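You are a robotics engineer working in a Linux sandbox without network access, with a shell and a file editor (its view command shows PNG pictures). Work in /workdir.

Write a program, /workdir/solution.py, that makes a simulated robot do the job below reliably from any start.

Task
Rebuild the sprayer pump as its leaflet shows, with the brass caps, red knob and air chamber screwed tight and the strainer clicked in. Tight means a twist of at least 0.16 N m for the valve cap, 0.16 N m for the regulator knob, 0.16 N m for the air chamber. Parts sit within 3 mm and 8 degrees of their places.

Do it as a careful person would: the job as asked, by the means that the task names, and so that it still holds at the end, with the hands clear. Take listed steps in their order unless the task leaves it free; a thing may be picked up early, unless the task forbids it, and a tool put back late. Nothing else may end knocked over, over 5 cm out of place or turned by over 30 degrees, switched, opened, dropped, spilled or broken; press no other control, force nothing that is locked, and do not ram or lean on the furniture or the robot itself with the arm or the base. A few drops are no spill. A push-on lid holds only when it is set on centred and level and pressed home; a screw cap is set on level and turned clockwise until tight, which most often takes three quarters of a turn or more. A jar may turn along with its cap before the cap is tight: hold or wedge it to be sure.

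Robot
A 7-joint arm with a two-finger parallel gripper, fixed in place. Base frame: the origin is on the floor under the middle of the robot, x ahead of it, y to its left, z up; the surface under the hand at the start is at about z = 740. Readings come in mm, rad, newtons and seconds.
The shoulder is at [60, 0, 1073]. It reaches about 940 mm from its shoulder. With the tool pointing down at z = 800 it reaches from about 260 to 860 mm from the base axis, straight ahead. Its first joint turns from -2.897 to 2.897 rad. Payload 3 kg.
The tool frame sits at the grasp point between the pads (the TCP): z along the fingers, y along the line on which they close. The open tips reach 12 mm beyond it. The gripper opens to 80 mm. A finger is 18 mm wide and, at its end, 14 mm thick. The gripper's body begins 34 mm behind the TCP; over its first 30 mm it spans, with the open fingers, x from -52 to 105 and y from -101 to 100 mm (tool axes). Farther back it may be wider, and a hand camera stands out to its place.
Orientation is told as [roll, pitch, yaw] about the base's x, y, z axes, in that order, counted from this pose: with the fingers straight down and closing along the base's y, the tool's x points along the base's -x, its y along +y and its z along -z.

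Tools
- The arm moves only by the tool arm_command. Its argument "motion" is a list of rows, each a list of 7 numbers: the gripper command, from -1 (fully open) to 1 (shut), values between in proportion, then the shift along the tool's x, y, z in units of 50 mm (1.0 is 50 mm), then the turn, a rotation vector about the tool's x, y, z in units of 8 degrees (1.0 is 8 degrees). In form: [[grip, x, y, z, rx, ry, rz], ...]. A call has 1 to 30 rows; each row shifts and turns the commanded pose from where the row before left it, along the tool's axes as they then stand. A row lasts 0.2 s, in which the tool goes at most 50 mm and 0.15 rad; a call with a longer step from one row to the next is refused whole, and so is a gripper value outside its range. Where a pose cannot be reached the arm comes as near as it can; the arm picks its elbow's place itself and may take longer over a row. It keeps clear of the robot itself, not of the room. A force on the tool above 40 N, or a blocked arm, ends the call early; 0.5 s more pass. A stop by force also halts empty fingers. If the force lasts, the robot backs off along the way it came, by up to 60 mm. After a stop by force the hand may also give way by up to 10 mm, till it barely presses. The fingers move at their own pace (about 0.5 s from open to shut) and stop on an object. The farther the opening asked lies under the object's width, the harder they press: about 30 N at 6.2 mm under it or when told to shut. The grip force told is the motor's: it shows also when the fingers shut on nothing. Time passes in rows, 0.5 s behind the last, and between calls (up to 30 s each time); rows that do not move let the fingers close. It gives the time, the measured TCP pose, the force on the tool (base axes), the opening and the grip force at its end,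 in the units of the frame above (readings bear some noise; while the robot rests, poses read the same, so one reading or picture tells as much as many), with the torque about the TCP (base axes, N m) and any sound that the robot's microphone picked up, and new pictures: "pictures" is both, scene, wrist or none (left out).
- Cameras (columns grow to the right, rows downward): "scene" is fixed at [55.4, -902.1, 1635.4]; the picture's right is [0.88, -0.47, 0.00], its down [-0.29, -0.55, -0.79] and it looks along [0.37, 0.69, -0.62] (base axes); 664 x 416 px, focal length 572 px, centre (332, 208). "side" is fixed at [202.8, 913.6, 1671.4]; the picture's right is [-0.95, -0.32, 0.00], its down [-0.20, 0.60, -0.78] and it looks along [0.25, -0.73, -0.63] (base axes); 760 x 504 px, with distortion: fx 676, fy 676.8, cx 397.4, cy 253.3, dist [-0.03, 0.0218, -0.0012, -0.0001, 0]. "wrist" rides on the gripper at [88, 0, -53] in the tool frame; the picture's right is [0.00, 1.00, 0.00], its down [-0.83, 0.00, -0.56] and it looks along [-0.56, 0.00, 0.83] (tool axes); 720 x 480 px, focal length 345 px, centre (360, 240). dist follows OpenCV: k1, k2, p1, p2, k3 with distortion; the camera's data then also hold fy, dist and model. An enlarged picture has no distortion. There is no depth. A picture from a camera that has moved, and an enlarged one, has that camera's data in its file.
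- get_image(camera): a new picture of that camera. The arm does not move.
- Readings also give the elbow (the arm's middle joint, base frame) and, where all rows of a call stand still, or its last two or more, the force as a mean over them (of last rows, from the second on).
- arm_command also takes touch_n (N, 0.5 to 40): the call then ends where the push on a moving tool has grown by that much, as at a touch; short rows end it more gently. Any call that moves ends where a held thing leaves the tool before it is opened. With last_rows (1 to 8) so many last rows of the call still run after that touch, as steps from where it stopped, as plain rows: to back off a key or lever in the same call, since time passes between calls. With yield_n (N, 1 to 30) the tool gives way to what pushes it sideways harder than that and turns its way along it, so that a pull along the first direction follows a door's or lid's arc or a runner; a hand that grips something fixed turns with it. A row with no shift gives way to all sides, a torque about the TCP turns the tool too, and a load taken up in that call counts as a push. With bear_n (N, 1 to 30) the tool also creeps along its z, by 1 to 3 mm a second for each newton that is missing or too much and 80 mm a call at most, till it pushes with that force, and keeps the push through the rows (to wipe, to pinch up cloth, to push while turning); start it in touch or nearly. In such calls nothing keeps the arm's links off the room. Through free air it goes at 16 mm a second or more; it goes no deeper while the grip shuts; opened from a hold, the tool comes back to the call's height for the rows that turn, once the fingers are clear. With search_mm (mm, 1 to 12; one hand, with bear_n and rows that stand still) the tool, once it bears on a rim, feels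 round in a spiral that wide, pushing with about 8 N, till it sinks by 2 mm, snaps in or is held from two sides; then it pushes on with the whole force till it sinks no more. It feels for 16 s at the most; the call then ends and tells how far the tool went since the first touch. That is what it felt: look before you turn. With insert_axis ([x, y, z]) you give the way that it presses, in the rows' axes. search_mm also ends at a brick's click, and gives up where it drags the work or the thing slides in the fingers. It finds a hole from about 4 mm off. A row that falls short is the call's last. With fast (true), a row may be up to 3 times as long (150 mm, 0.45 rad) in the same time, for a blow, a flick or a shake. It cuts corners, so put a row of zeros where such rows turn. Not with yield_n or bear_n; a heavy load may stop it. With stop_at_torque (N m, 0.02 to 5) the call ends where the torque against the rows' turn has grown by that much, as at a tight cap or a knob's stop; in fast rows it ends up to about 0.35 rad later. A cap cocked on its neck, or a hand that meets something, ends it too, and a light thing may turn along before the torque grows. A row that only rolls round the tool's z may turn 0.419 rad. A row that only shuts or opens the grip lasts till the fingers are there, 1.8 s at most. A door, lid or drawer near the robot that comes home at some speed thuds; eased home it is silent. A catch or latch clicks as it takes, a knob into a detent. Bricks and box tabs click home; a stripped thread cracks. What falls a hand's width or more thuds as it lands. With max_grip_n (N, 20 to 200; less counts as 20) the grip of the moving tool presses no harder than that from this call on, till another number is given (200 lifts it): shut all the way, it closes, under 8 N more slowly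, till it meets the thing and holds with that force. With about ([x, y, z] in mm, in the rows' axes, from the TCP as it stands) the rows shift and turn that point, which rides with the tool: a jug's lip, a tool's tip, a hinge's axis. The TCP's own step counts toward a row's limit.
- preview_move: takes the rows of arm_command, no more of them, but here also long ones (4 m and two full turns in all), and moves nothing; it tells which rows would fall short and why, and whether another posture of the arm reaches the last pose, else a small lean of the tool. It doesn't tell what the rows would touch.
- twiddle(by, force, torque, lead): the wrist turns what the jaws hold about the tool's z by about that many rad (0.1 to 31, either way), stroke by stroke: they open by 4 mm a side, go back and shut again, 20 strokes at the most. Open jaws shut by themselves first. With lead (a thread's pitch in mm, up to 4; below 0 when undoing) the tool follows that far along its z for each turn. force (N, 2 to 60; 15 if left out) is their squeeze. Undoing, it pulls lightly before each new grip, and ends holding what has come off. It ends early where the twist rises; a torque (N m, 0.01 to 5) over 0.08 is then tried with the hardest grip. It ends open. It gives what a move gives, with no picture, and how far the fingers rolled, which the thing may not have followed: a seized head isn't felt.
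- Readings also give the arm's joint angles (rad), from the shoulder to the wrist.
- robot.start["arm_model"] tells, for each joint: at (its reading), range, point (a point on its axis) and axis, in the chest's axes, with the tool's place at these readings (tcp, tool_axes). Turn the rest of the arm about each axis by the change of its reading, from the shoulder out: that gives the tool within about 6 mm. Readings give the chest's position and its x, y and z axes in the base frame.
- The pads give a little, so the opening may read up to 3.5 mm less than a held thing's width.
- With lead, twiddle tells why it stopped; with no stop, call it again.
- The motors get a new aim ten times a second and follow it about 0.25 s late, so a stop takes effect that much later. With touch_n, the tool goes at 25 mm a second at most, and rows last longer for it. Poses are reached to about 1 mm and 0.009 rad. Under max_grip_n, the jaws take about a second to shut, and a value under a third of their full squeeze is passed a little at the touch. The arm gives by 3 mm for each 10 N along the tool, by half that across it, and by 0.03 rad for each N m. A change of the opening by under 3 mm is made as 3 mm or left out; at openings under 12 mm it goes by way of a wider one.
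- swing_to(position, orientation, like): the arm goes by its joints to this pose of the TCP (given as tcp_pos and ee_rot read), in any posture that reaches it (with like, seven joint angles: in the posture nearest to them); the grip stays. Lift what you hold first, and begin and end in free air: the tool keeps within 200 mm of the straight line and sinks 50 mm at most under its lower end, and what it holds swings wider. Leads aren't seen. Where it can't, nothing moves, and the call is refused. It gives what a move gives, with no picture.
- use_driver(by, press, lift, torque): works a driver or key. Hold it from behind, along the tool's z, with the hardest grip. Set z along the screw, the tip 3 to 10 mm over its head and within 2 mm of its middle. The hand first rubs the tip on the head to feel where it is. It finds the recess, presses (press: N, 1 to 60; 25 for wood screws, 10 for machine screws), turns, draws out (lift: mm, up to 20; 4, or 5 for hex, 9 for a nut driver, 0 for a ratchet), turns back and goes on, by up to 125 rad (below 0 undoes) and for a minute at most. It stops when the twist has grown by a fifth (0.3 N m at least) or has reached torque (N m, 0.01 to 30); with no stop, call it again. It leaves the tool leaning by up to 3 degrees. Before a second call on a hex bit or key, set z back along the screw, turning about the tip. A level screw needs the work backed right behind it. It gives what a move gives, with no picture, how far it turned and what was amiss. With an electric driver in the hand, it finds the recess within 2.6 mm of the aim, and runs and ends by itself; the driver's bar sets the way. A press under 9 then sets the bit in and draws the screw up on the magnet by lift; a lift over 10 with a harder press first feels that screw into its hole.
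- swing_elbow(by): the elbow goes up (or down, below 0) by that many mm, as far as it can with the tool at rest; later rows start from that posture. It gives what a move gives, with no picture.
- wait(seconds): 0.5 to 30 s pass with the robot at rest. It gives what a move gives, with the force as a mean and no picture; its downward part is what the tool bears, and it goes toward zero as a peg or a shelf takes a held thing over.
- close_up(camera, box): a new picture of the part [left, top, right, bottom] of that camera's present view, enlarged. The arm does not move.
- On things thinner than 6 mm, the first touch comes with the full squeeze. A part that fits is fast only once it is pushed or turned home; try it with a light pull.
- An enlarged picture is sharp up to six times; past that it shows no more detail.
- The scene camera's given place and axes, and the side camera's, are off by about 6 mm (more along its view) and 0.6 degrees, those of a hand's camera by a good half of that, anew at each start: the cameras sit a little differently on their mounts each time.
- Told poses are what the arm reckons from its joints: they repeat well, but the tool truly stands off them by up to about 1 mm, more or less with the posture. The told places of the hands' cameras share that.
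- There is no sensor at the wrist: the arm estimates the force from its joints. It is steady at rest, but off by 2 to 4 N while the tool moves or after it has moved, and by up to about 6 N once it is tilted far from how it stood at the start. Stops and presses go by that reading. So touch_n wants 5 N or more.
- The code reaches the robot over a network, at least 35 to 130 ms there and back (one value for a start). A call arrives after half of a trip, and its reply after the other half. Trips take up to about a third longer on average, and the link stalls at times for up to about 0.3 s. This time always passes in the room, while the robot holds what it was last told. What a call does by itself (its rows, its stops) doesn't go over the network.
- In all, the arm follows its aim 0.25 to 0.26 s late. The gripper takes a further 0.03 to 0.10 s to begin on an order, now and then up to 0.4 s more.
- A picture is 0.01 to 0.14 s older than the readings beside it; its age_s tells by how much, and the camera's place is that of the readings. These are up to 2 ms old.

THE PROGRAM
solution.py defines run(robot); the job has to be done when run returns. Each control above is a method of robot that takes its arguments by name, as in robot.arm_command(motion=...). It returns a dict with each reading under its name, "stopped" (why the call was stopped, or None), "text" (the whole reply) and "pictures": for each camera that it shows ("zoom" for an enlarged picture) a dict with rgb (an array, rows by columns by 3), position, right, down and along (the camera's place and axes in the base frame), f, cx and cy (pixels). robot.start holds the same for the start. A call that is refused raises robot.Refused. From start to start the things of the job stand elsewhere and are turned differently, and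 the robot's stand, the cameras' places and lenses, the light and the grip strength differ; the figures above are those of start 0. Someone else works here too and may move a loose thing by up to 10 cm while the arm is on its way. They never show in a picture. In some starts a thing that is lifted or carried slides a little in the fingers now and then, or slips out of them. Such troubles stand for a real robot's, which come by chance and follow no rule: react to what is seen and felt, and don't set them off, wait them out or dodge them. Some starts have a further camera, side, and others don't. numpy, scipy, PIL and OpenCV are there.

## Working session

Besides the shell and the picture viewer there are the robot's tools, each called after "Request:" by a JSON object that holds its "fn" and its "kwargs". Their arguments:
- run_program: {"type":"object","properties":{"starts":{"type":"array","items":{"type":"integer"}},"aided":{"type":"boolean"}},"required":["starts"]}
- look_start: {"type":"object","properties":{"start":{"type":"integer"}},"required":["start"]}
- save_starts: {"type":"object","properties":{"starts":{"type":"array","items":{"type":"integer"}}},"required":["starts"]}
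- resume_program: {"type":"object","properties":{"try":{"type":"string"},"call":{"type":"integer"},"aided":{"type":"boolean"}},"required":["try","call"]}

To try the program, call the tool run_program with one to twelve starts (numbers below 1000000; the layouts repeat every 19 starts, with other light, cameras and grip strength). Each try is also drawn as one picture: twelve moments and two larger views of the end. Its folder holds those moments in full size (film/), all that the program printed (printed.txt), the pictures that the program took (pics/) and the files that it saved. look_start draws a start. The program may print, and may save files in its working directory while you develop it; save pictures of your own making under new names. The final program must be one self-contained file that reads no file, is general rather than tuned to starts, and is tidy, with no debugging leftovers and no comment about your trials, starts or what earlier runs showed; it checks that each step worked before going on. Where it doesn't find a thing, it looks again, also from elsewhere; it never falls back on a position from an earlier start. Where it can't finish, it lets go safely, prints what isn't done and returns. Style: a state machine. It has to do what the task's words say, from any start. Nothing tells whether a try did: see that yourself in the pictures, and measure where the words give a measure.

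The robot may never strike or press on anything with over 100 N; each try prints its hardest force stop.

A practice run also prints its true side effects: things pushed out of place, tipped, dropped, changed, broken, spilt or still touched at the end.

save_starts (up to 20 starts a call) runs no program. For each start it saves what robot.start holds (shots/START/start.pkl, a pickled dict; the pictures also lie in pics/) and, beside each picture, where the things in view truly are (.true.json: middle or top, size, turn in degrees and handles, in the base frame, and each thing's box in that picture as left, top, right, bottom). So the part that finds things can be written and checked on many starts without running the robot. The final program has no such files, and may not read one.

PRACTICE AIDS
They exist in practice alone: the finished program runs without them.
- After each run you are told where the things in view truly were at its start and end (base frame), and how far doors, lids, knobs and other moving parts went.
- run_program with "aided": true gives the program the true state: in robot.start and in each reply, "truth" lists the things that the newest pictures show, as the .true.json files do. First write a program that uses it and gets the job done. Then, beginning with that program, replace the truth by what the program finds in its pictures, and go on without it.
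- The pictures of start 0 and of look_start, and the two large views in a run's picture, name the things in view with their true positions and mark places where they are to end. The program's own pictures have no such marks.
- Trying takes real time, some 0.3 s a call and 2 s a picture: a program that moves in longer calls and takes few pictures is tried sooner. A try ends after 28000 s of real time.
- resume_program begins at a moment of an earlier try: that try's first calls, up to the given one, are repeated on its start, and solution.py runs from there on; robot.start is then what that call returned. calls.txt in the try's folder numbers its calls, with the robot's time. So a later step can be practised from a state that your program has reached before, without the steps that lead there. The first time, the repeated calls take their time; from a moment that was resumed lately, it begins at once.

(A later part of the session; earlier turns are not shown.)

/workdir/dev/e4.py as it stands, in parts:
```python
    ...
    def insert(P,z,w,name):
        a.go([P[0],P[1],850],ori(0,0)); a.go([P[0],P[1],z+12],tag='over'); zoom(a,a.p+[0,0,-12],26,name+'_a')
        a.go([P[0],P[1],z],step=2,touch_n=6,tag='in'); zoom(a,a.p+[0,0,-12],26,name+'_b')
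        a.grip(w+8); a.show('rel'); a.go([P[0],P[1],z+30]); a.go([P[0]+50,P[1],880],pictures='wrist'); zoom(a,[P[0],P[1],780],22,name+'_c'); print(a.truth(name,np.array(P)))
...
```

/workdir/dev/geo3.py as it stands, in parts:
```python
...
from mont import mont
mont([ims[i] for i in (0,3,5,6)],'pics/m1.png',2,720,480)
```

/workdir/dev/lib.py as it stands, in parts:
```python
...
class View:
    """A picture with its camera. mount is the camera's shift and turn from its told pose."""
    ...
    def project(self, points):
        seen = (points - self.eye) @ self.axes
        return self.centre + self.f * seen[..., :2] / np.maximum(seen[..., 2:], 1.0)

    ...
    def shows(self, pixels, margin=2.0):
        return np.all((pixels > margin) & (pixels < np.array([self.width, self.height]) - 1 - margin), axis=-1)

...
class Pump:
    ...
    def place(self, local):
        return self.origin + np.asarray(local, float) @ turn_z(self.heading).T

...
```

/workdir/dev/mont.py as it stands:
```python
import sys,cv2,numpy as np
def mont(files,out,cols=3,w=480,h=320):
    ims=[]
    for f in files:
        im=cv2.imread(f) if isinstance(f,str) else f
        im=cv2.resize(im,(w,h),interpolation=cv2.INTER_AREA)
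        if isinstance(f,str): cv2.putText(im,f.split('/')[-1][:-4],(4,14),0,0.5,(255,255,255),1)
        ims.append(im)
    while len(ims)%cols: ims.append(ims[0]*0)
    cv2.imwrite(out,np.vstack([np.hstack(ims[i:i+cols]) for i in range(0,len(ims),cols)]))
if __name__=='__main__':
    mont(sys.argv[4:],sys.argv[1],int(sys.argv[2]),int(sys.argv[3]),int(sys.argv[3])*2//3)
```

```bash
cd /workdir; cat > dev/data.py <<'EOF'
import sys,pickle,json,time,glob; sys.path.insert(0,'/workdir/dev')
from lib import *
from mont import mont
def load(s):
    D=pickle.load(open(f'/workdir/runs/{"008" if s<10 else "009"}_start{s}/survey.pkl','rb'))
    D['P']=Pump(*D['pump']); D['V']=[View(p,D['mount'],D['cast']) for p in D['survey']]
    return D
def ortho(D,views,xr=(-330,400),yr=(-560,560),cell=1.0,z=0):
    xs,ys=np.arange(xr[1],xr[0],-cell),np.arange(yr[1],yr[0],-cell)
    g=np.stack(np.meshgrid(xs,ys,[z],indexing='ij'),-1)[:,:,0]; W=D['P'].place(g)
    out=np.zeros(g.shape); best=np.full(g.shape[:2],1e9)
    for v in views:
        px=v.project(W); d=np.linalg.norm((W-v.eye)[...,:2],axis=-1)+1e9*(~v.shows(px)|((px[...,1]>322)&(abs(px[...,0]-360)>100)))
        im=cv2.remap(v.rgb,px[...,0].astype(np.float32),px[...,1].astype(np.float32),cv2.INTER_LINEAR)
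        m=d<best; out[m]=im[m]; best[m]=d[m]
    return np.ascontiguousarray(out[...,::-1]).astype(np.uint8)
EOF
python3 - <<'EOF'
import sys; sys.path.insert(0,'dev')
from data import *
ims=[ortho(D:=load(s),D['V']).astype(float) for s in range(19)]
med=np.median(ims,0).astype(np.uint8).copy()
for x in range(-300,401,100): cv2.line(med,(0,400-x),(15,400-x),(0,255,0)); cv2.putText(med,str(x),(18,404-x),0,.4,(0,255,0))
for y in range(-500,501,100): cv2.line(med,(560-y,715),(560-y,730),(0,255,0)); cv2.putText(med,str(y),(550-y,710),0,.4,(0,255,0))
cv2.imwrite('pics/m1.png',med)
EOF
```

```text
(no output)
```

View /workdir/pics/m1.png

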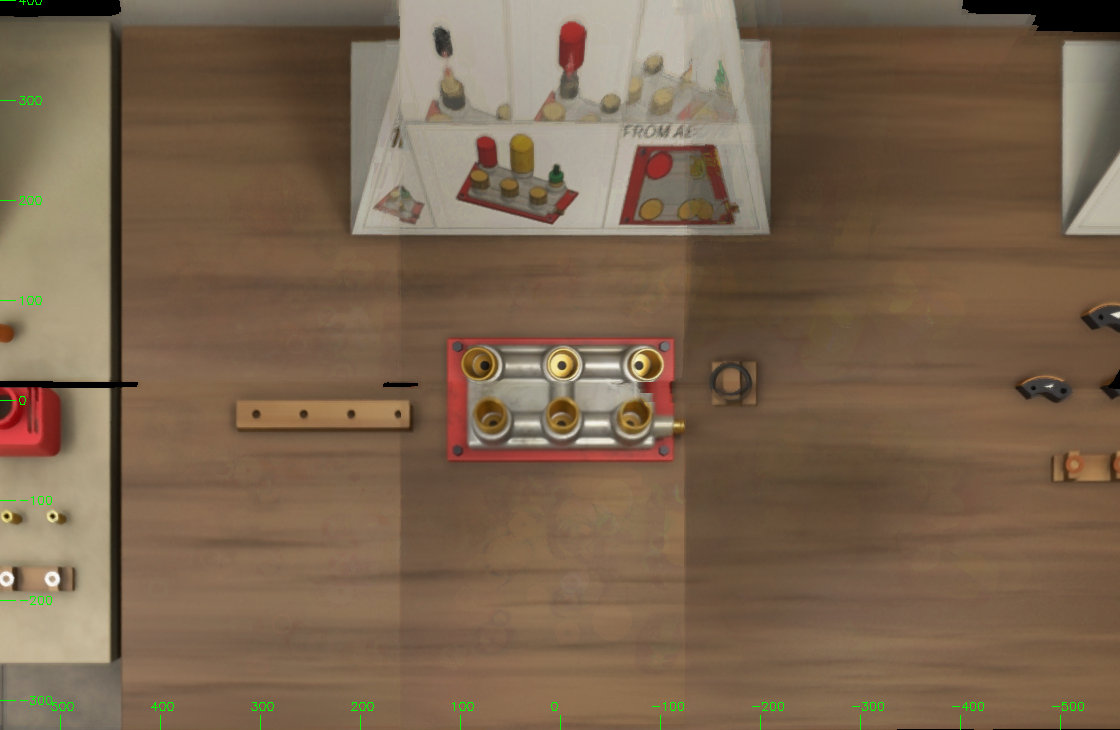

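```bash
cd /workdir && ls -la . src dev && cat build.sh && wc -l src/*.py dev/*.py
```

```text
.:
total 60
drwxr-xr-x  8 agent agent  4096 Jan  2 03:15 .
drwxr-xr-x 22 root  root   4096 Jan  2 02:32 ..
-rwxr-xr-x  1 agent agent    86 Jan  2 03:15 build.sh
drwxr-xr-x  2 agent agent  4096 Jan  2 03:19 dev
drwxr-xr-x  2 agent agent  4096 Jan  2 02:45 pics
drwxr-xr-x 27 agent agent  4096 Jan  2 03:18 runs
drwxr-xr-x 21 agent agent  4096 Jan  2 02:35 shots
-rw-r--r--  1 agent agent 18319 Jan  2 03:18 solution.py
drwxr-xr-x  2 agent agent  4096 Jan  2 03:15 src
drwxr-xr-x  3 agent agent  4096 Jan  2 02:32 start0

dev:
total 96
drwxr-xr-x 2 agent agent  4096 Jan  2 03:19 .
drwxr-xr-x 8 agent agent  4096 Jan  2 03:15 ..
-rw-r--r-- 1 agent agent  2824 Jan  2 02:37 base.py
-rw-r--r-- 1 agent agent  1478 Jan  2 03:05 base2.py
-rw-r--r-- 1 agent agent  1911 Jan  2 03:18 c1.py
-rw-r--r-- 1 agent agent   176 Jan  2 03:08 cal0.npy
-rw-r--r-- 1 agent agent   947 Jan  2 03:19 data.py
-rw-r--r-- 1 agent agent   813 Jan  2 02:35 e1.py
-rw-r--r-- 1 agent agent  1411 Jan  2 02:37 e2.py
-rw-r--r-- 1 agent agent  1209 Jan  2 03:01 e3.py
-rw-r--r-- 1 agent agent  1545 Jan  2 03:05 e4.py
-rw-r--r-- 1 agent agent  1444 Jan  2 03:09 e5.py
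-rw-r--r-- 1 agent agent  1198 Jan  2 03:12 e6.py
-rw-r--r-- 1 agent agent  1374 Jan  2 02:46 geo1.py
-rw-r--r-- 1 agent agent  2989 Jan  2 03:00 geo2.py
-rw-r--r-- 1 agent agent  3499 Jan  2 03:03 geo3.py
-rw-r--r-- 1 agent agent  3057 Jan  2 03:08 geo4.py
-rw-r--r-- 1 agent agent 16408 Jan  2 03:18 lib.py
-rw-r--r-- 1 agent agent   585 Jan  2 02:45 mont.py
-rw-r--r-- 1 agent agent   635 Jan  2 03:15 t1.py

src:
total 28
drwxr-xr-x 2 agent agent 4096 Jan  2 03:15 .
drwxr-xr-x 8 agent agent 4096 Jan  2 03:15 ..
-rw-r--r-- 1 agent agent 3090 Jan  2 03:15 10_core.py
-rw-r--r-- 1 agent agent 3542 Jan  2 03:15 20_arm.py
-rw-r--r-- 1 agent agent 3600 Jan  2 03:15 30_view.py
-rw-r--r-- 1 agent agent 6176 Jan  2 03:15 40_pump.py
#!/bin/bash
cd /workdir; cat src/*.py > dev/lib.py; cat dev/lib.py "$@" > solution.py
   96 src/10_core.py
   75 src/20_arm.py
   79 src/30_view.py
  122 src/40_pump.py
   56 dev/base.py
   25 dev/base2.py
   29 dev/c1.py
   16 dev/data.py
   11 dev/e1.py
   21 dev/e2.py
   18 dev/e3.py
   21 dev/e4.py
   19 dev/e5.py
   18 dev/e6.py
   21 dev/geo1.py
   48 dev/geo2.py
   60 dev/geo3.py
   48 dev/geo4.py
  372 dev/lib.py
   12 dev/mont.py
    9 dev/t1.py
 1176 total
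```

```bash
cd /workdir && cat src/10_core.py src/20_arm.py src/30_view.py
```

```text
"""Rebuilds the sprayer pump from its loose parts, in the order of its leaflet.

Lengths are in mm, angles in rad. The tool is always held with its closing axis level, so that
its orientation is a yaw about the vertical and a pitch about that axis (above 0: camera side up).
"""
from dataclasses import dataclass, field

import cv2
import numpy as np
from scipy.ndimage import gaussian_filter1d, map_coordinates
from scipy.optimize import least_squares
from scipy.spatial.transform import Rotation

# ------------------------------------------------------------------------------------ geometry

UP = np.array([0.0, 0.0, 1.0])
TABLE_Z = 740.0
SHOULDER = np.array([60.0, 0.0, 1073.0])
WRIST_BACK, WRIST_ASIDE = 207.0, 88.0   # from the TCP to the arm's wrist: along the tool, across it
WRIST_REACH = 705.0
YAW_RANGE = (-1.85, 3.40)               # what the last joint allows, counted from the arm's bearing
CAMERA_AT = np.array([88.0, 0.0, -53.0])
CAMERA_AXES = np.array([[0.0, -0.827, -0.562], [1.0, 0.0, 0.0], [0.0, -0.562, 0.827]])
TIP = 12.0                              # how far the fingertips reach beyond the TCP


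def unit(v):
    return v / np.linalg.norm(v, axis=-1, keepdims=True)


def wrap(angle):
    return (angle + np.pi) % (2 * np.pi) - np.pi


def level(angle):
    """The level unit vector of a bearing."""
    return np.array([np.cos(angle), np.sin(angle), 0.0])


def turn_z(angle):
    c, s = np.cos(angle), np.sin(angle)
    return np.array([[c, -s, 0.0], [s, c, 0.0], [0.0, 0.0, 1.0]])


def tool_axes(yaw, pitch=0.0):
    c, s = np.cos(pitch), np.sin(pitch)
    return turn_z(yaw) @ np.array([[-c, 0.0, -s], [0.0, 1.0, 0.0], [s, 0.0, -c]])


def bearing(point):
    return np.arctan2(point[1], point[0] - SHOULDER[0])


def at_height(point, z):
    return np.array([point[0], point[1], z], float)


def apart(a, b):
    """The level distance of two points."""
    return float(np.hypot(a[0] - b[0], a[1] - b[1]))


def circle(count):
    angles = np.arange(count) * 2 * np.pi / count
    return np.column_stack([np.cos(angles), np.sin(angles), np.zeros(count)])


def stretch(pos, yaw, pitch=0.0):
    """How far the arm's wrist has to be from the shoulder for this pose."""
    z = tool_axes(yaw, pitch)[:, 2]
    span = pos - WRIST_BACK * z - SHOULDER
    along = span @ z
    return float(np.hypot(along, np.linalg.norm(span - along * z) - WRIST_ASIDE))


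def usable_yaw(yaw, pos):
    """The same yaw, give or take whole turns, within the last joint's range at pos; or None."""
    turned = (yaw - bearing(pos) - YAW_RANGE[0]) % (2 * np.pi) + YAW_RANGE[0]
    return bearing(pos) + turned if turned <= YAW_RANGE[1] else None


def camera_pose(eye, yaw, pitch):
    """The TCP's place that puts the hand camera at eye, drawn in as far as the reach demands."""
    pos = eye - tool_axes(yaw, pitch) @ CAMERA_AT
    while stretch(pos, yaw, pitch) > WRIST_REACH:
        pos = pos - 5.0 * level(bearing(pos))
    return pos


class Trouble(Exception):
    """A step did not go as planned."""


class Dropped(Trouble):
    """The held part has left the fingers."""


# ------------------------------------------------------------------------------------- the arm

class Arm:
    """Absolute moves on top of the robot's relative rows; keeps count of the commanded pose."""

    def __init__(self, robot):
        self.robot = robot
        self.read(robot.start)
        self.aim = self.pos.copy()
        self.yaw, self.pitch = self.reply["ee_rot"][2], self.reply["ee_rot"][1]
        self.width = self.opening

    def read(self, reply):
        self.reply = reply
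        self.pos = np.array(reply["tcp_pos"], float)
        self.axes = Rotation.from_euler("xyz", reply["ee_rot"]).as_matrix() @ tool_axes(0.0)
        self.opening = reply["opening"]
        self.force = np.array(reply.get("mean force", reply["wrist_force"]), float)
        return reply

    def row(self, shift=(0.0, 0.0, 0.0), turn=(0.0, 0.0, 0.0)):
        grip = np.clip(1.0 - self.width / 40.0, -1.0, 1.0)
        return [float(v) for v in (grip, *np.divide(shift, 50.0), *np.divide(turn, np.radians(8.0)))]

    def rows_through(self, poses, step):
        rows, last = [], np.array([*self.aim, self.yaw, self.pitch])
        for pose in poses:
            change = pose - last
            count = int(np.ceil(max(np.linalg.norm(change[:3]) / step, np.hypot(*change[3:]) / 0.14, 1e-6)))
            for i in range(count):
                a, b = last + change * i / count, last + change * (i + 1) / count
                axes = tool_axes(*a[3:])
                turn = Rotation.from_matrix(axes.T @ tool_axes(*b[3:])).as_rotvec()
                rows.append(self.row(axes.T @ (b - a)[:3], turn))
            last = pose
        return rows

    def send(self, rows, **options):
        """Runs rows; gives the reason why they were cut short, if they were."""
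        for i in range(0, len(rows), 30):
            reply = self.read(self.robot.arm_command(motion=rows[i:i + 30], **options))
            if reply["stopped"]:
                return reply["stopped"]
        return None

    def follow(self, *poses, step=45.0, rest=0):
        """Goes through free air by way of poses (x, y, z, yaw, pitch), then rests for some rows."""
        poses = [np.array(pose, float) for pose in poses]
        stopped = self.send(self.rows_through(poses, step) + [self.row()] * rest)
        self.aim, self.yaw, self.pitch = poses[-1][:3], poses[-1][3], poses[-1][4]
        if stopped or np.linalg.norm(self.pos - self.aim) > 6.0:
            self.take_stock()
            raise Trouble(stopped or "the arm fell short of its goal")

    def move(self, pos, yaw=None, pitch=None, **options):
        self.follow((*pos, self.yaw if yaw is None else yaw, self.pitch if pitch is None else pitch), **options)

    def take_stock(self):
        """Takes the measured pose for the commanded one, after a call that ended who knows where."""
        across = self.axes[:, 1]
        yaw = np.arctan2(-across[0], across[1])
        middle = bearing(self.pos) + np.mean(YAW_RANGE)
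        self.aim, self.yaw = self.pos.copy(), middle + wrap(yaw - middle)
        self.pitch = np.arctan2(self.axes[2, 0], -self.axes[2, 2])

    def anchor(self):
        """Sets the robot's commanded pose to the one counted here. Only in free air."""
        self.read(self.robot.swing_to(position=[float(v) for v in self.aim], like=self.reply["joint angles"],
                                      orientation=[0.0, float(self.pitch), float(wrap(self.yaw))]))

    def grip(self, width, **options):
        self.width = width
        self.send([self.row()], **options)


# ------------------------------------------------------------------------------------ pictures

WOOD_TINT = np.array([0.24, -0.29])     # log(red / green), log(blue / green) of the table's top


class View:
    """A picture with its camera. mount is the camera's shift and turn from its told pose."""

    def __init__(self, picture, mount=np.zeros(6), cast=np.zeros(2)):
        self.picture, self.cast = picture, cast
        self.rgb = np.asarray(picture["rgb"], np.float32)
        self.height, self.width = self.rgb.shape[:2]
        self.f, self.centre = picture["f"], np.array([picture["cx"], picture["cy"]]) - 0.5
        u, _, vt = np.linalg.svd(np.column_stack([picture[key] for key in ("right", "down", "along")]))
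        self.told = u @ vt
        self.remount(mount)

    def remount(self, mount):
        self.eye = self.picture["position"] + self.told @ mount[:3]
        self.axes = self.told @ Rotation.from_rotvec(mount[3:]).as_matrix()

    def project(self, points):
        seen = (points - self.eye) @ self.axes
        return self.centre + self.f * seen[..., :2] / np.maximum(seen[..., 2:], 1.0)

    def rays(self, pixels):
        flat = (np.asarray(pixels, float) - self.centre) / self.f
        return np.concatenate([flat, np.ones_like(flat[..., :1])], axis=-1) @ self.axes.T

    def on_plane(self, pixels, z):
        rays = self.rays(pixels)
        return self.eye + rays * (z - self.eye[2]) / np.minimum(rays[..., 2:], -1e-3)

    def scale(self, point):
        """Pixels to the millimetre at a point."""
        return self.f / max((point - self.eye) @ self.axes[:, 2], 1.0)

    def shows(self, pixels, margin=2.0):
        return np.all((pixels > margin) & (pixels < np.array([self.width, self.height]) - 1 - margin), axis=-1)

    def tints(self, blur=0.8):
        """Redness, blueness (both without the camera's cast) and brightness of each pixel."""
        logs = np.log(cv2.GaussianBlur(self.rgb, (0, 0), blur) + 8.0)
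        return logs[..., 0] - logs[..., 1] - self.cast[0], logs[..., 2] - logs[..., 1] - self.cast[1], logs[..., 1]

    def colour_cast(self):
        red, blue, _ = self.tints()
        wood = (abs(red - WOOD_TINT[0]) < 0.13) & (abs(blue - WOOD_TINT[1]) < 0.18)
        return self.cast + [np.median(red[wood]), np.median(blue[wood])] - WOOD_TINT


def sample(image, pixels):
    return map_coordinates(image, [pixels[..., 1], pixels[..., 0]], order=1, mode="nearest")


def outward(ring):
    """The outward normals of a closed, convex line of pixels."""
    tangents = np.roll(ring, -1, axis=0) - np.roll(ring, 1, axis=0)
    normals = unit(np.column_stack([tangents[:, 1], -tangents[:, 0]]) + 1e-9)
    return normals * np.sign(np.sum((ring - ring.mean(axis=0)) * normals))


def probe(image, pixels, normals, reach, blur, ridge=False):
    """Finds the steepest rise, or the brightest ridge, within reach along each normal.

    Gives the pixels found and their strength, which is 0 where there is no peak within reach.
    """
    step, pad = 0.25, int(12 * blur)
    offsets = np.arange(-int(reach / step) - pad, int(reach / step) + pad + 1) * step
    profiles = sample(image, pixels[:, None] + normals[:, None] * offsets[:, None])
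    response = gaussian_filter1d(profiles, blur / step, axis=1, order=1) * blur / step
    if ridge:
        response = -np.gradient(response, axis=1) * blur / step
    response = response[:, pad:-pad]
    best = response.argmax(axis=1)
    strength = response.max(axis=1) * ((best > 0) & (best < response.shape[1] - 1))
    return pixels + normals * offsets[pad:-pad][best][:, None], strength
```

```bash
cd /workdir && cat src/40_pump.py dev/c1.py dev/data.py dev/mont.py
```

```text
# ------------------------------------------------------------------------------------ the pump

# The pump's frame: origin on the table under its middle, x from the valve row to the back row.
PORTS = {"valve 1": (-34.0, 64.0, 47.0), "valve 2": (-34.0, 0.0, 47.0), "valve 3": (-34.0, -64.0, 47.0),
         "regulator": (34.0, 72.0, 55.0), "chamber": (34.0, 0.0, 47.0), "inlet": (34.0, -72.0, 47.0)}
BORE_FLOOR, BORE_RADIUS, RIM_RADIUS, DRAIN_RADIUS, NECK_RADIUS = 22.2, 12.0, 13.0, 4.3, 15.0
PLATE = (61.0, 111.0, 6.0)              # half length, half width, height


@dataclass
class Pump:
    origin: np.ndarray
    heading: float

    def place(self, local):
        return self.origin + np.asarray(local, float) @ turn_z(self.heading).T

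    def local(self, point):
        return (point - self.origin) @ turn_z(self.heading)

    def rim(self, port):
        return self.place(PORTS[port])


def spot_pump(view):
    """The best match of a red plate with six brass necks in a picture: (score, Pump)."""
    cell, half = 4.0, 34
    red, blue, _ = view.tints()
    xs, ys = np.arange(100.0, 1100.0, cell), np.arange(-900.0, 900.0, cell)
    ground = np.stack(np.meshgrid(xs, ys, [0.0], indexing="ij"), axis=-1)[:, :, 0]

    def from_above(mask, height):
        pixels = view.project(ground + UP * (TABLE_Z + height))
        return sample(mask.astype(np.float32), pixels) * view.shows(pixels)

    reds = from_above((red > 0.6) & (blue > -0.5), PLATE[2])
    brass = from_above((blue < -0.6) & (red < 0.75), 42.0)
    span = np.arange(-half, half + 1) * cell
    patch = np.stack(np.meshgrid(span, span, [0.0], indexing="ij"), axis=-1)[:, :, 0]
    best = (0.0, None)
    for heading in np.radians(np.arange(-180, 180, 4)):
        x, y, _ = np.moveaxis(patch @ turn_z(heading), -1, 0)
        port = np.min([np.hypot(x - px, y - py) for px, py, _ in PORTS.values()], axis=0)
        edge = np.maximum(abs(x) - PLATE[0], abs(y) - PLATE[1])
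        scores = []
        for image, inside, around in ((brass, port < 14, (port > 22) & (edge < 0)),
                                      (reds, (edge < 0) & (edge > -12), (edge < -24) | ((edge > 6) & (edge < 18)))):
            kernel = inside / inside.sum() - around / around.sum()
            scores.append(np.maximum(cv2.filter2D(image, -1, kernel.astype(np.float32)), 0.0))
        facing = np.cos(np.arctan2(ground[..., 1], ground[..., 0]) - heading) > 0
        score = np.sqrt(scores[0] * scores[1]) * facing
        i, j = np.unravel_index(score.argmax(), score.shape)
        if score[i, j] > best[0]:
            best = (float(score[i, j]), Pump(ground[i, j] + UP * TABLE_Z, heading))
    return best


def drain_holes(view, pump):
    """Pairs of a port's name and the pixel of the dark hole in its floor."""
    _, blue, light = view.tints()
    size = DRAIN_RADIUS * view.scale(pump.origin)
    brass = cv2.blur((blue < -0.4).astype(np.float32), (int(4 * size), int(4 * size)))
    dark = (blue > -0.35) & (light < np.median(light) - 0.35)
    _, _, stats, middles = cv2.connectedComponentsWithStats(dark.astype(np.uint8))
    pairs = []
    for (_, _, w, h, area), middle in zip(stats[1:], middles[1:]):
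        if 1.3 < area / size ** 2 < 5.5 and max(w, h) < 3.2 * size and sample(brass, middle[None])[0] > 0.5:
            spot = view.on_plane(middle, pump.origin[2] + BORE_FLOOR)
            pairs += [(port, middle) for port in PORTS if apart(pump.rim(port), spot) < 25.0]
    return pairs


def port_edges(view, pump, reach, drains):
    """Points of the ports' rims and floor holes (pump's frame), their pixels and the normals there."""
    grey = cv2.GaussianBlur(view.rgb[..., :2].mean(axis=2), (0, 0), 0.7)
    scale, found = view.scale(pump.origin), []
    for x, y, top in PORTS.values():
        for height, radius in [(top, RIM_RADIUS)] + [(BORE_FLOOR, DRAIN_RADIUS)] * drains:
            local = np.array([x, y, height]) + radius * circle(40)
            points = pump.place(local)
            pixels = view.project(points)
            normals, is_rim = outward(pixels), height == top
            seen, strength = probe(grey, pixels, normals, reach * scale, 0.4 * scale, ridge=is_rim)
            good = view.shows(pixels, 8.0) & (strength > 4.0)
            if not is_rim:
                rim = pump.place((x, y, top))
                good &= np.linalg.norm(view.on_plane(pixels, rim[2]) - rim, axis=1) < BORE_RADIUS - 1.0
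            found.append((local[good], seen[good], normals[good] / scale))
    return [np.concatenate(column) for column in zip(*found)]


def calibrate(views, pump):
    """Fits the pump's pose and the hand camera's mount to views of the empty ports.

    Gives the pump, the mount and the share of the edge points that agree with them.
    """
    def unpack(values):
        for view in views:
            view.remount(values[:6])
        return Pump(values[6:9], values[9])

    def fit(values, misses, spread):
        def residuals(v):
            priors = np.r_[v[:3] / 4.0, v[3:6] / 0.007, (v[8] - TABLE_Z) / 1.0]
            return np.concatenate(misses(unpack(v)) + [priors * spread])
        return least_squares(residuals, values, loss="soft_l1", f_scale=spread,
                             x_scale=[1, 1, 1, 0.003, 0.003, 0.003, 1, 1, 1, 0.01])

    holes = [(view, port, pixel) for view in views for port, pixel in drain_holes(view, pump)]
    if len({port for _, port, _ in holes}) < 4 or len({id(view) for view, _, _ in holes}) < 3:
        raise Trouble("the ports' floors are not to be seen")
    result = fit(np.r_[np.zeros(6), pump.origin, pump.heading], lambda p: [
        (view.project(p.place((*PORTS[port][:2], BORE_FLOOR))) - pixel) / view.scale(p.origin)
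        for view, port, pixel in holes], 0.5)
    for reach in (2.5, 1.5, 1.0, 1.0):
        pump = unpack(result.x)
        edges = [port_edges(view, pump, reach, drains=True) for view in views]
        result = fit(result.x, lambda p: [np.sum((view.project(p.place(local)) - seen) * normals, axis=1)
                                          for view, (local, seen, normals) in zip(views, edges)], 0.2)
    return unpack(result.x), result.x[:6], float(np.mean(abs(result.fun) < 0.3))

import pickle
def run(robot):
    arm=Arm(robot); D={}
    sc,pump=max((spot_pump(View(robot.start['pictures'][c])) for c in ('wrist','scene')),key=lambda b:b[0])
    cast=View(robot.start['pictures']['wrist']).colour_cast()
    def zoom(points):
        C=arm.axes@CAMERA_AXES; d=(points-arm.pos-arm.axes@CAMERA_AT)@C; px=np.array([360,240])+345*d[:,:2]/d[:,2:]
        lo=np.clip(px.min(0),0,[700,460]); hi=np.clip(px.max(0),lo+20,[720,480])
        return robot.close_up(camera='wrist',box=[int(v) for v in (*lo,*hi)])['pictures']['zoom']
    az=bearing(pump.origin); views=[]; t=[]
    arm.move(at_height(arm.aim,max(arm.aim[2],1000)))
    for k,(eye,yaw,pitch) in enumerate([((-70,0,200),0,0),((20,-75,240),1.5,0.5),((-10,0,290),0,0.3),((20,75,240),-1.5,0.5)]):
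        yaw+=az; p=camera_pose(pump.place(eye),yaw,pitch)
        if k==0: arm.move(at_height(p,980),yaw,pitch); arm.anchor()
        arm.move(p,yaw,pitch,rest=2); t.append((arm.pos-arm.aim).round(1).tolist())
        pic=zoom(pump.place([(x,y,z) for x in (-65,65) for y in (-105,105) for z in (20,55)]))
        views.append(View(pic,cast=cast))
    D['cal']=[v.picture for v in views]; D['coarse']=(pump.origin,pump.heading); D['cast']=cast
    try:
        pump,mount,q=calibrate(views,pump)
    except Trouble as e: print(e); mount=np.zeros(6); q=0
    print(pump.origin.round(1),round(np.degrees(pump.heading),2),(mount*[1,1,1,1e3,1e3,1e3]).round(1),round(q,2))
    D['pump']=(pump.origin,pump.heading); D['mount']=mount; D['survey']=[]
    for x,y in [(-190,-270),(20,-270),(20,20),(20,300),(-190,300),(-190,20)]:
        pitch=0.35 if x<-100 else 0; eye=pump.place((x,y,380 if x<-100 else 330)); yaw=pump.heading
        arm.move(camera_pose(eye,yaw,pitch),yaw,pitch,rest=1)
        D['survey'].append(robot.get_image(camera='wrist')['pictures']['wrist'])
    D['truth']=arm.reply.get('truth')
    pickle.dump(D,open('survey.pkl','wb'))
import sys,pickle,json,time,glob; sys.path.insert(0,'/workdir/dev')
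from lib import *
from mont import mont
def load(s):
    D=pickle.load(open(f'/workdir/runs/{"008" if s<10 else "009"}_start{s}/survey.pkl','rb'))
    D['P']=Pump(*D['pump']); D['V']=[View(p,D['mount'],D['cast']) for p in D['survey']]
    return D
def ortho(D,views,xr=(-330,400),yr=(-560,560),cell=1.0,z=0):
    xs,ys=np.arange(xr[1],xr[0],-cell),np.arange(yr[1],yr[0],-cell)
    g=np.stack(np.meshgrid(xs,ys,[z],indexing='ij'),-1)[:,:,0]; W=D['P'].place(g)
    out=np.zeros(g.shape); best=np.full(g.shape[:2],1e9)
    for v in views:
        px=v.project(W); d=np.linalg.norm((W-v.eye)[...,:2],axis=-1)+1e9*(~v.shows(px)|((px[...,1]>322)&(abs(px[...,0]-360)>100)))
        im=cv2.remap(v.rgb,px[...,0].astype(np.float32),px[...,1].astype(np.float32),cv2.INTER_LINEAR)
        m=d<best; out[m]=im[m]; best[m]=d[m]
    return np.ascontiguousarray(out[...,::-1]).astype(np.uint8)
import sys,cv2,numpy as np
def mont(files,out,cols=3,w=480,h=320):
    ims=[]
    for f in files:
        im=cv2.imread(f) if isinstance(f,str) else f
        im=cv2.resize(im,(w,h),interpolation=cv2.INTER_AREA)
        if isinstance(f,str): cv2.putText(im,f.split('/')[-1][:-4],(4,14),0,0.5,(255,255,255),1)
        ims.append(im)
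    while len(ims)%cols: ims.append(ims[0]*0)
    cv2.imwrite(out,np.vstack([np.hstack(ims[i:i+cols]) for i in range(0,len(ims),cols)]))
if __name__=='__main__':
    mont(sys.argv[4:],sys.argv[1],int(sys.argv[2]),int(sys.argv[3]),int(sys.argv[3])*2//3)
```

```bash
cd /workdir && ls runs runs/003_start0 runs/003_start0/pics pics | head -150; cat dev/e3.py
```

```text
pics:
all_wrist.png
leaf.png
m1.png
m2.png
m3.png
pump.png

runs:
002_start0
003_start0
004_start0
005_start0
006_start0
007_start0
008_start0
008_start1
008_start2
008_start3
008_start4
008_start5
008_start6
008_start7
008_start8
008_start9
009_start10
009_start11
009_start12
009_start13
009_start14
009_start15
009_start16
009_start17
009_start18

runs/003_start0:
ball0.pkl
ball0_zoom.png
ball1.pkl
ball1_zoom.png
cage0.pkl
cage0_zoom.png
cage1.pkl
cage1_zoom.png
calls.txt
cap0.pkl
cap0_zoom.png
cap1.pkl
cap1_zoom.png
chamber0.pkl
chamber0_zoom.png
chamber1.pkl
chamber1_zoom.png
film
film.png
grip_22.pkl
grip_22_zoom.png
grip_open.pkl
grip_open_zoom.png
knob0.pkl
knob0_zoom.png
knob1.pkl
knob1_zoom.png
pics
plunger0.pkl
plunger0_zoom.png
plunger1.pkl
plunger1_zoom.png
printed.txt
ring0.pkl
ring0_zoom.png
ring1.pkl
ring1_zoom.png
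seat0.pkl
seat0_zoom.png
seat1.pkl
seat1_zoom.png
solution.py
spring0.pkl
spring0_zoom.png
spring1.pkl
spring1_zoom.png
strainer0.pkl
strainer0_zoom.png
strainer1.pkl
strainer1_zoom.png
v0.pkl
v0_wrist.png
v1.pkl
v1_wrist.png
v2.pkl
v2_wrist.png
v3.pkl
v3_wrist.png
v4.pkl
v4_wrist.png
v5.pkl
v5_wrist.png
v6.pkl
v6_wrist.png
vz0.pkl
vz0_zoom.png
vz1.pkl
vz1_zoom.png
vz2.pkl
vz2_zoom.png
vz3.pkl
vz3_zoom.png
vz4.pkl
vz4_zoom.png
vz5.pkl
vz5_zoom.png
vz6.pkl
vz6_zoom.png
w22.pkl
w22_wrist.png

runs/003_start0/pics:
000_scene.json
000_scene.png
000_side.json
000_side.png
000_wrist.json
000_wrist.png
003_wrist.json
003_wrist.png
005_zoom.json
005_zoom.png
008_wrist.json
008_wrist.png
009_zoom.json
009_zoom.png
013_wrist.json
013_wrist.png
014_zoom.json
014_zoom.png
017_wrist.json
017_wrist.png
019_zoom.json
019_zoom.png
023_wrist.json
023_wrist.png
024_zoom.json
024_zoom.png
027_wrist.json
027_wrist.png
028_zoom.json
028_zoom.png
032_wrist.json
032_wrist.png
def run(robot):
    a=Arm(robot)
    P=np.array([660,-115,780.])
    i=0
    for yaw,pitch,cam in [(0,0.55,(560,-115,1150)),(0,0.55,(600,-215,1050)),(0,0.55,(600,-15,1050)),(0,0.55,(640,-115,960)),(0,0.2,(620,-115,950)),(0,0,(610,-115,1000)),(1.5,0,(660,-160,1000)),(-1.5,0,(660,-70,1000)),(1.5,0.55,(660,-115,1030)),(-1.5,0.55,(660,-115,1030)),(0,0,(600,-115,1150))]:
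        R=ori(yaw,pitch); p=np.array(cam)-R@CAMP
        r=a.go(p,R); print(i,p.round(1),r['text'][:75].replace('\n',' '),r['stopped']); r=still(a); print('   ',r['tcp_pos'],r['ee_rot'])
        z=zoom(a,P,85,f'vz{i}'); i+=1
    R=ori(0,0)
    for T in [(628,-115,830),(696,-45,830),(500,100,800),(750,150,800),(628,-180,830)]:
        T=np.array(T,float)
        a.go([a.p[0],a.p[1],max(a.p[2],850)]); a.go(T+[0,0,30],R); r=a.go(T,R); print('target',T,(a.p-T).round(2),r['ee_rot'],r['wrist_force'])
        for k in range(2):
            r=still(a,1); print('  still',(a.p-T).round(2),r['ee_rot'],r['wrist_force'])
        for k in range(4):
            r=a.go(T,R); print('  corr',(a.p-T).round(2),r['ee_rot'],r['wrist_force'],r['time_s'])
    print(r['text'])
    r=robot.preview_move(motion=a.rows([930,146,760],R,step=1000)); print(r)
```

View /workdir/start0/pics/000_wrist.png

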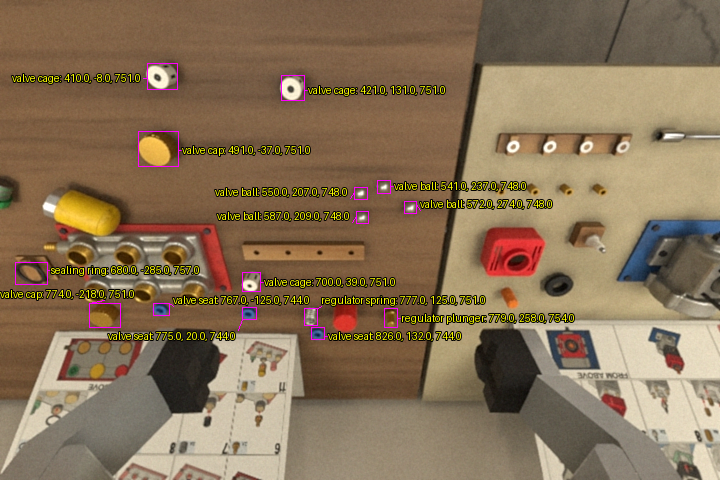

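```bash
cd /workdir && R=runs/003_start0 && python dev/mont.py pics/m1.png 4 420 $R/{knob0,knob1,chamber0,chamber1,strainer0,strainer1,plunger0,plunger1,spring0,spring1,cap0,cap1,cage0,cage1,seat0,seat1,ball0,ball1,ring0,ring1}_zoom.png
```

```text
(no output)
```

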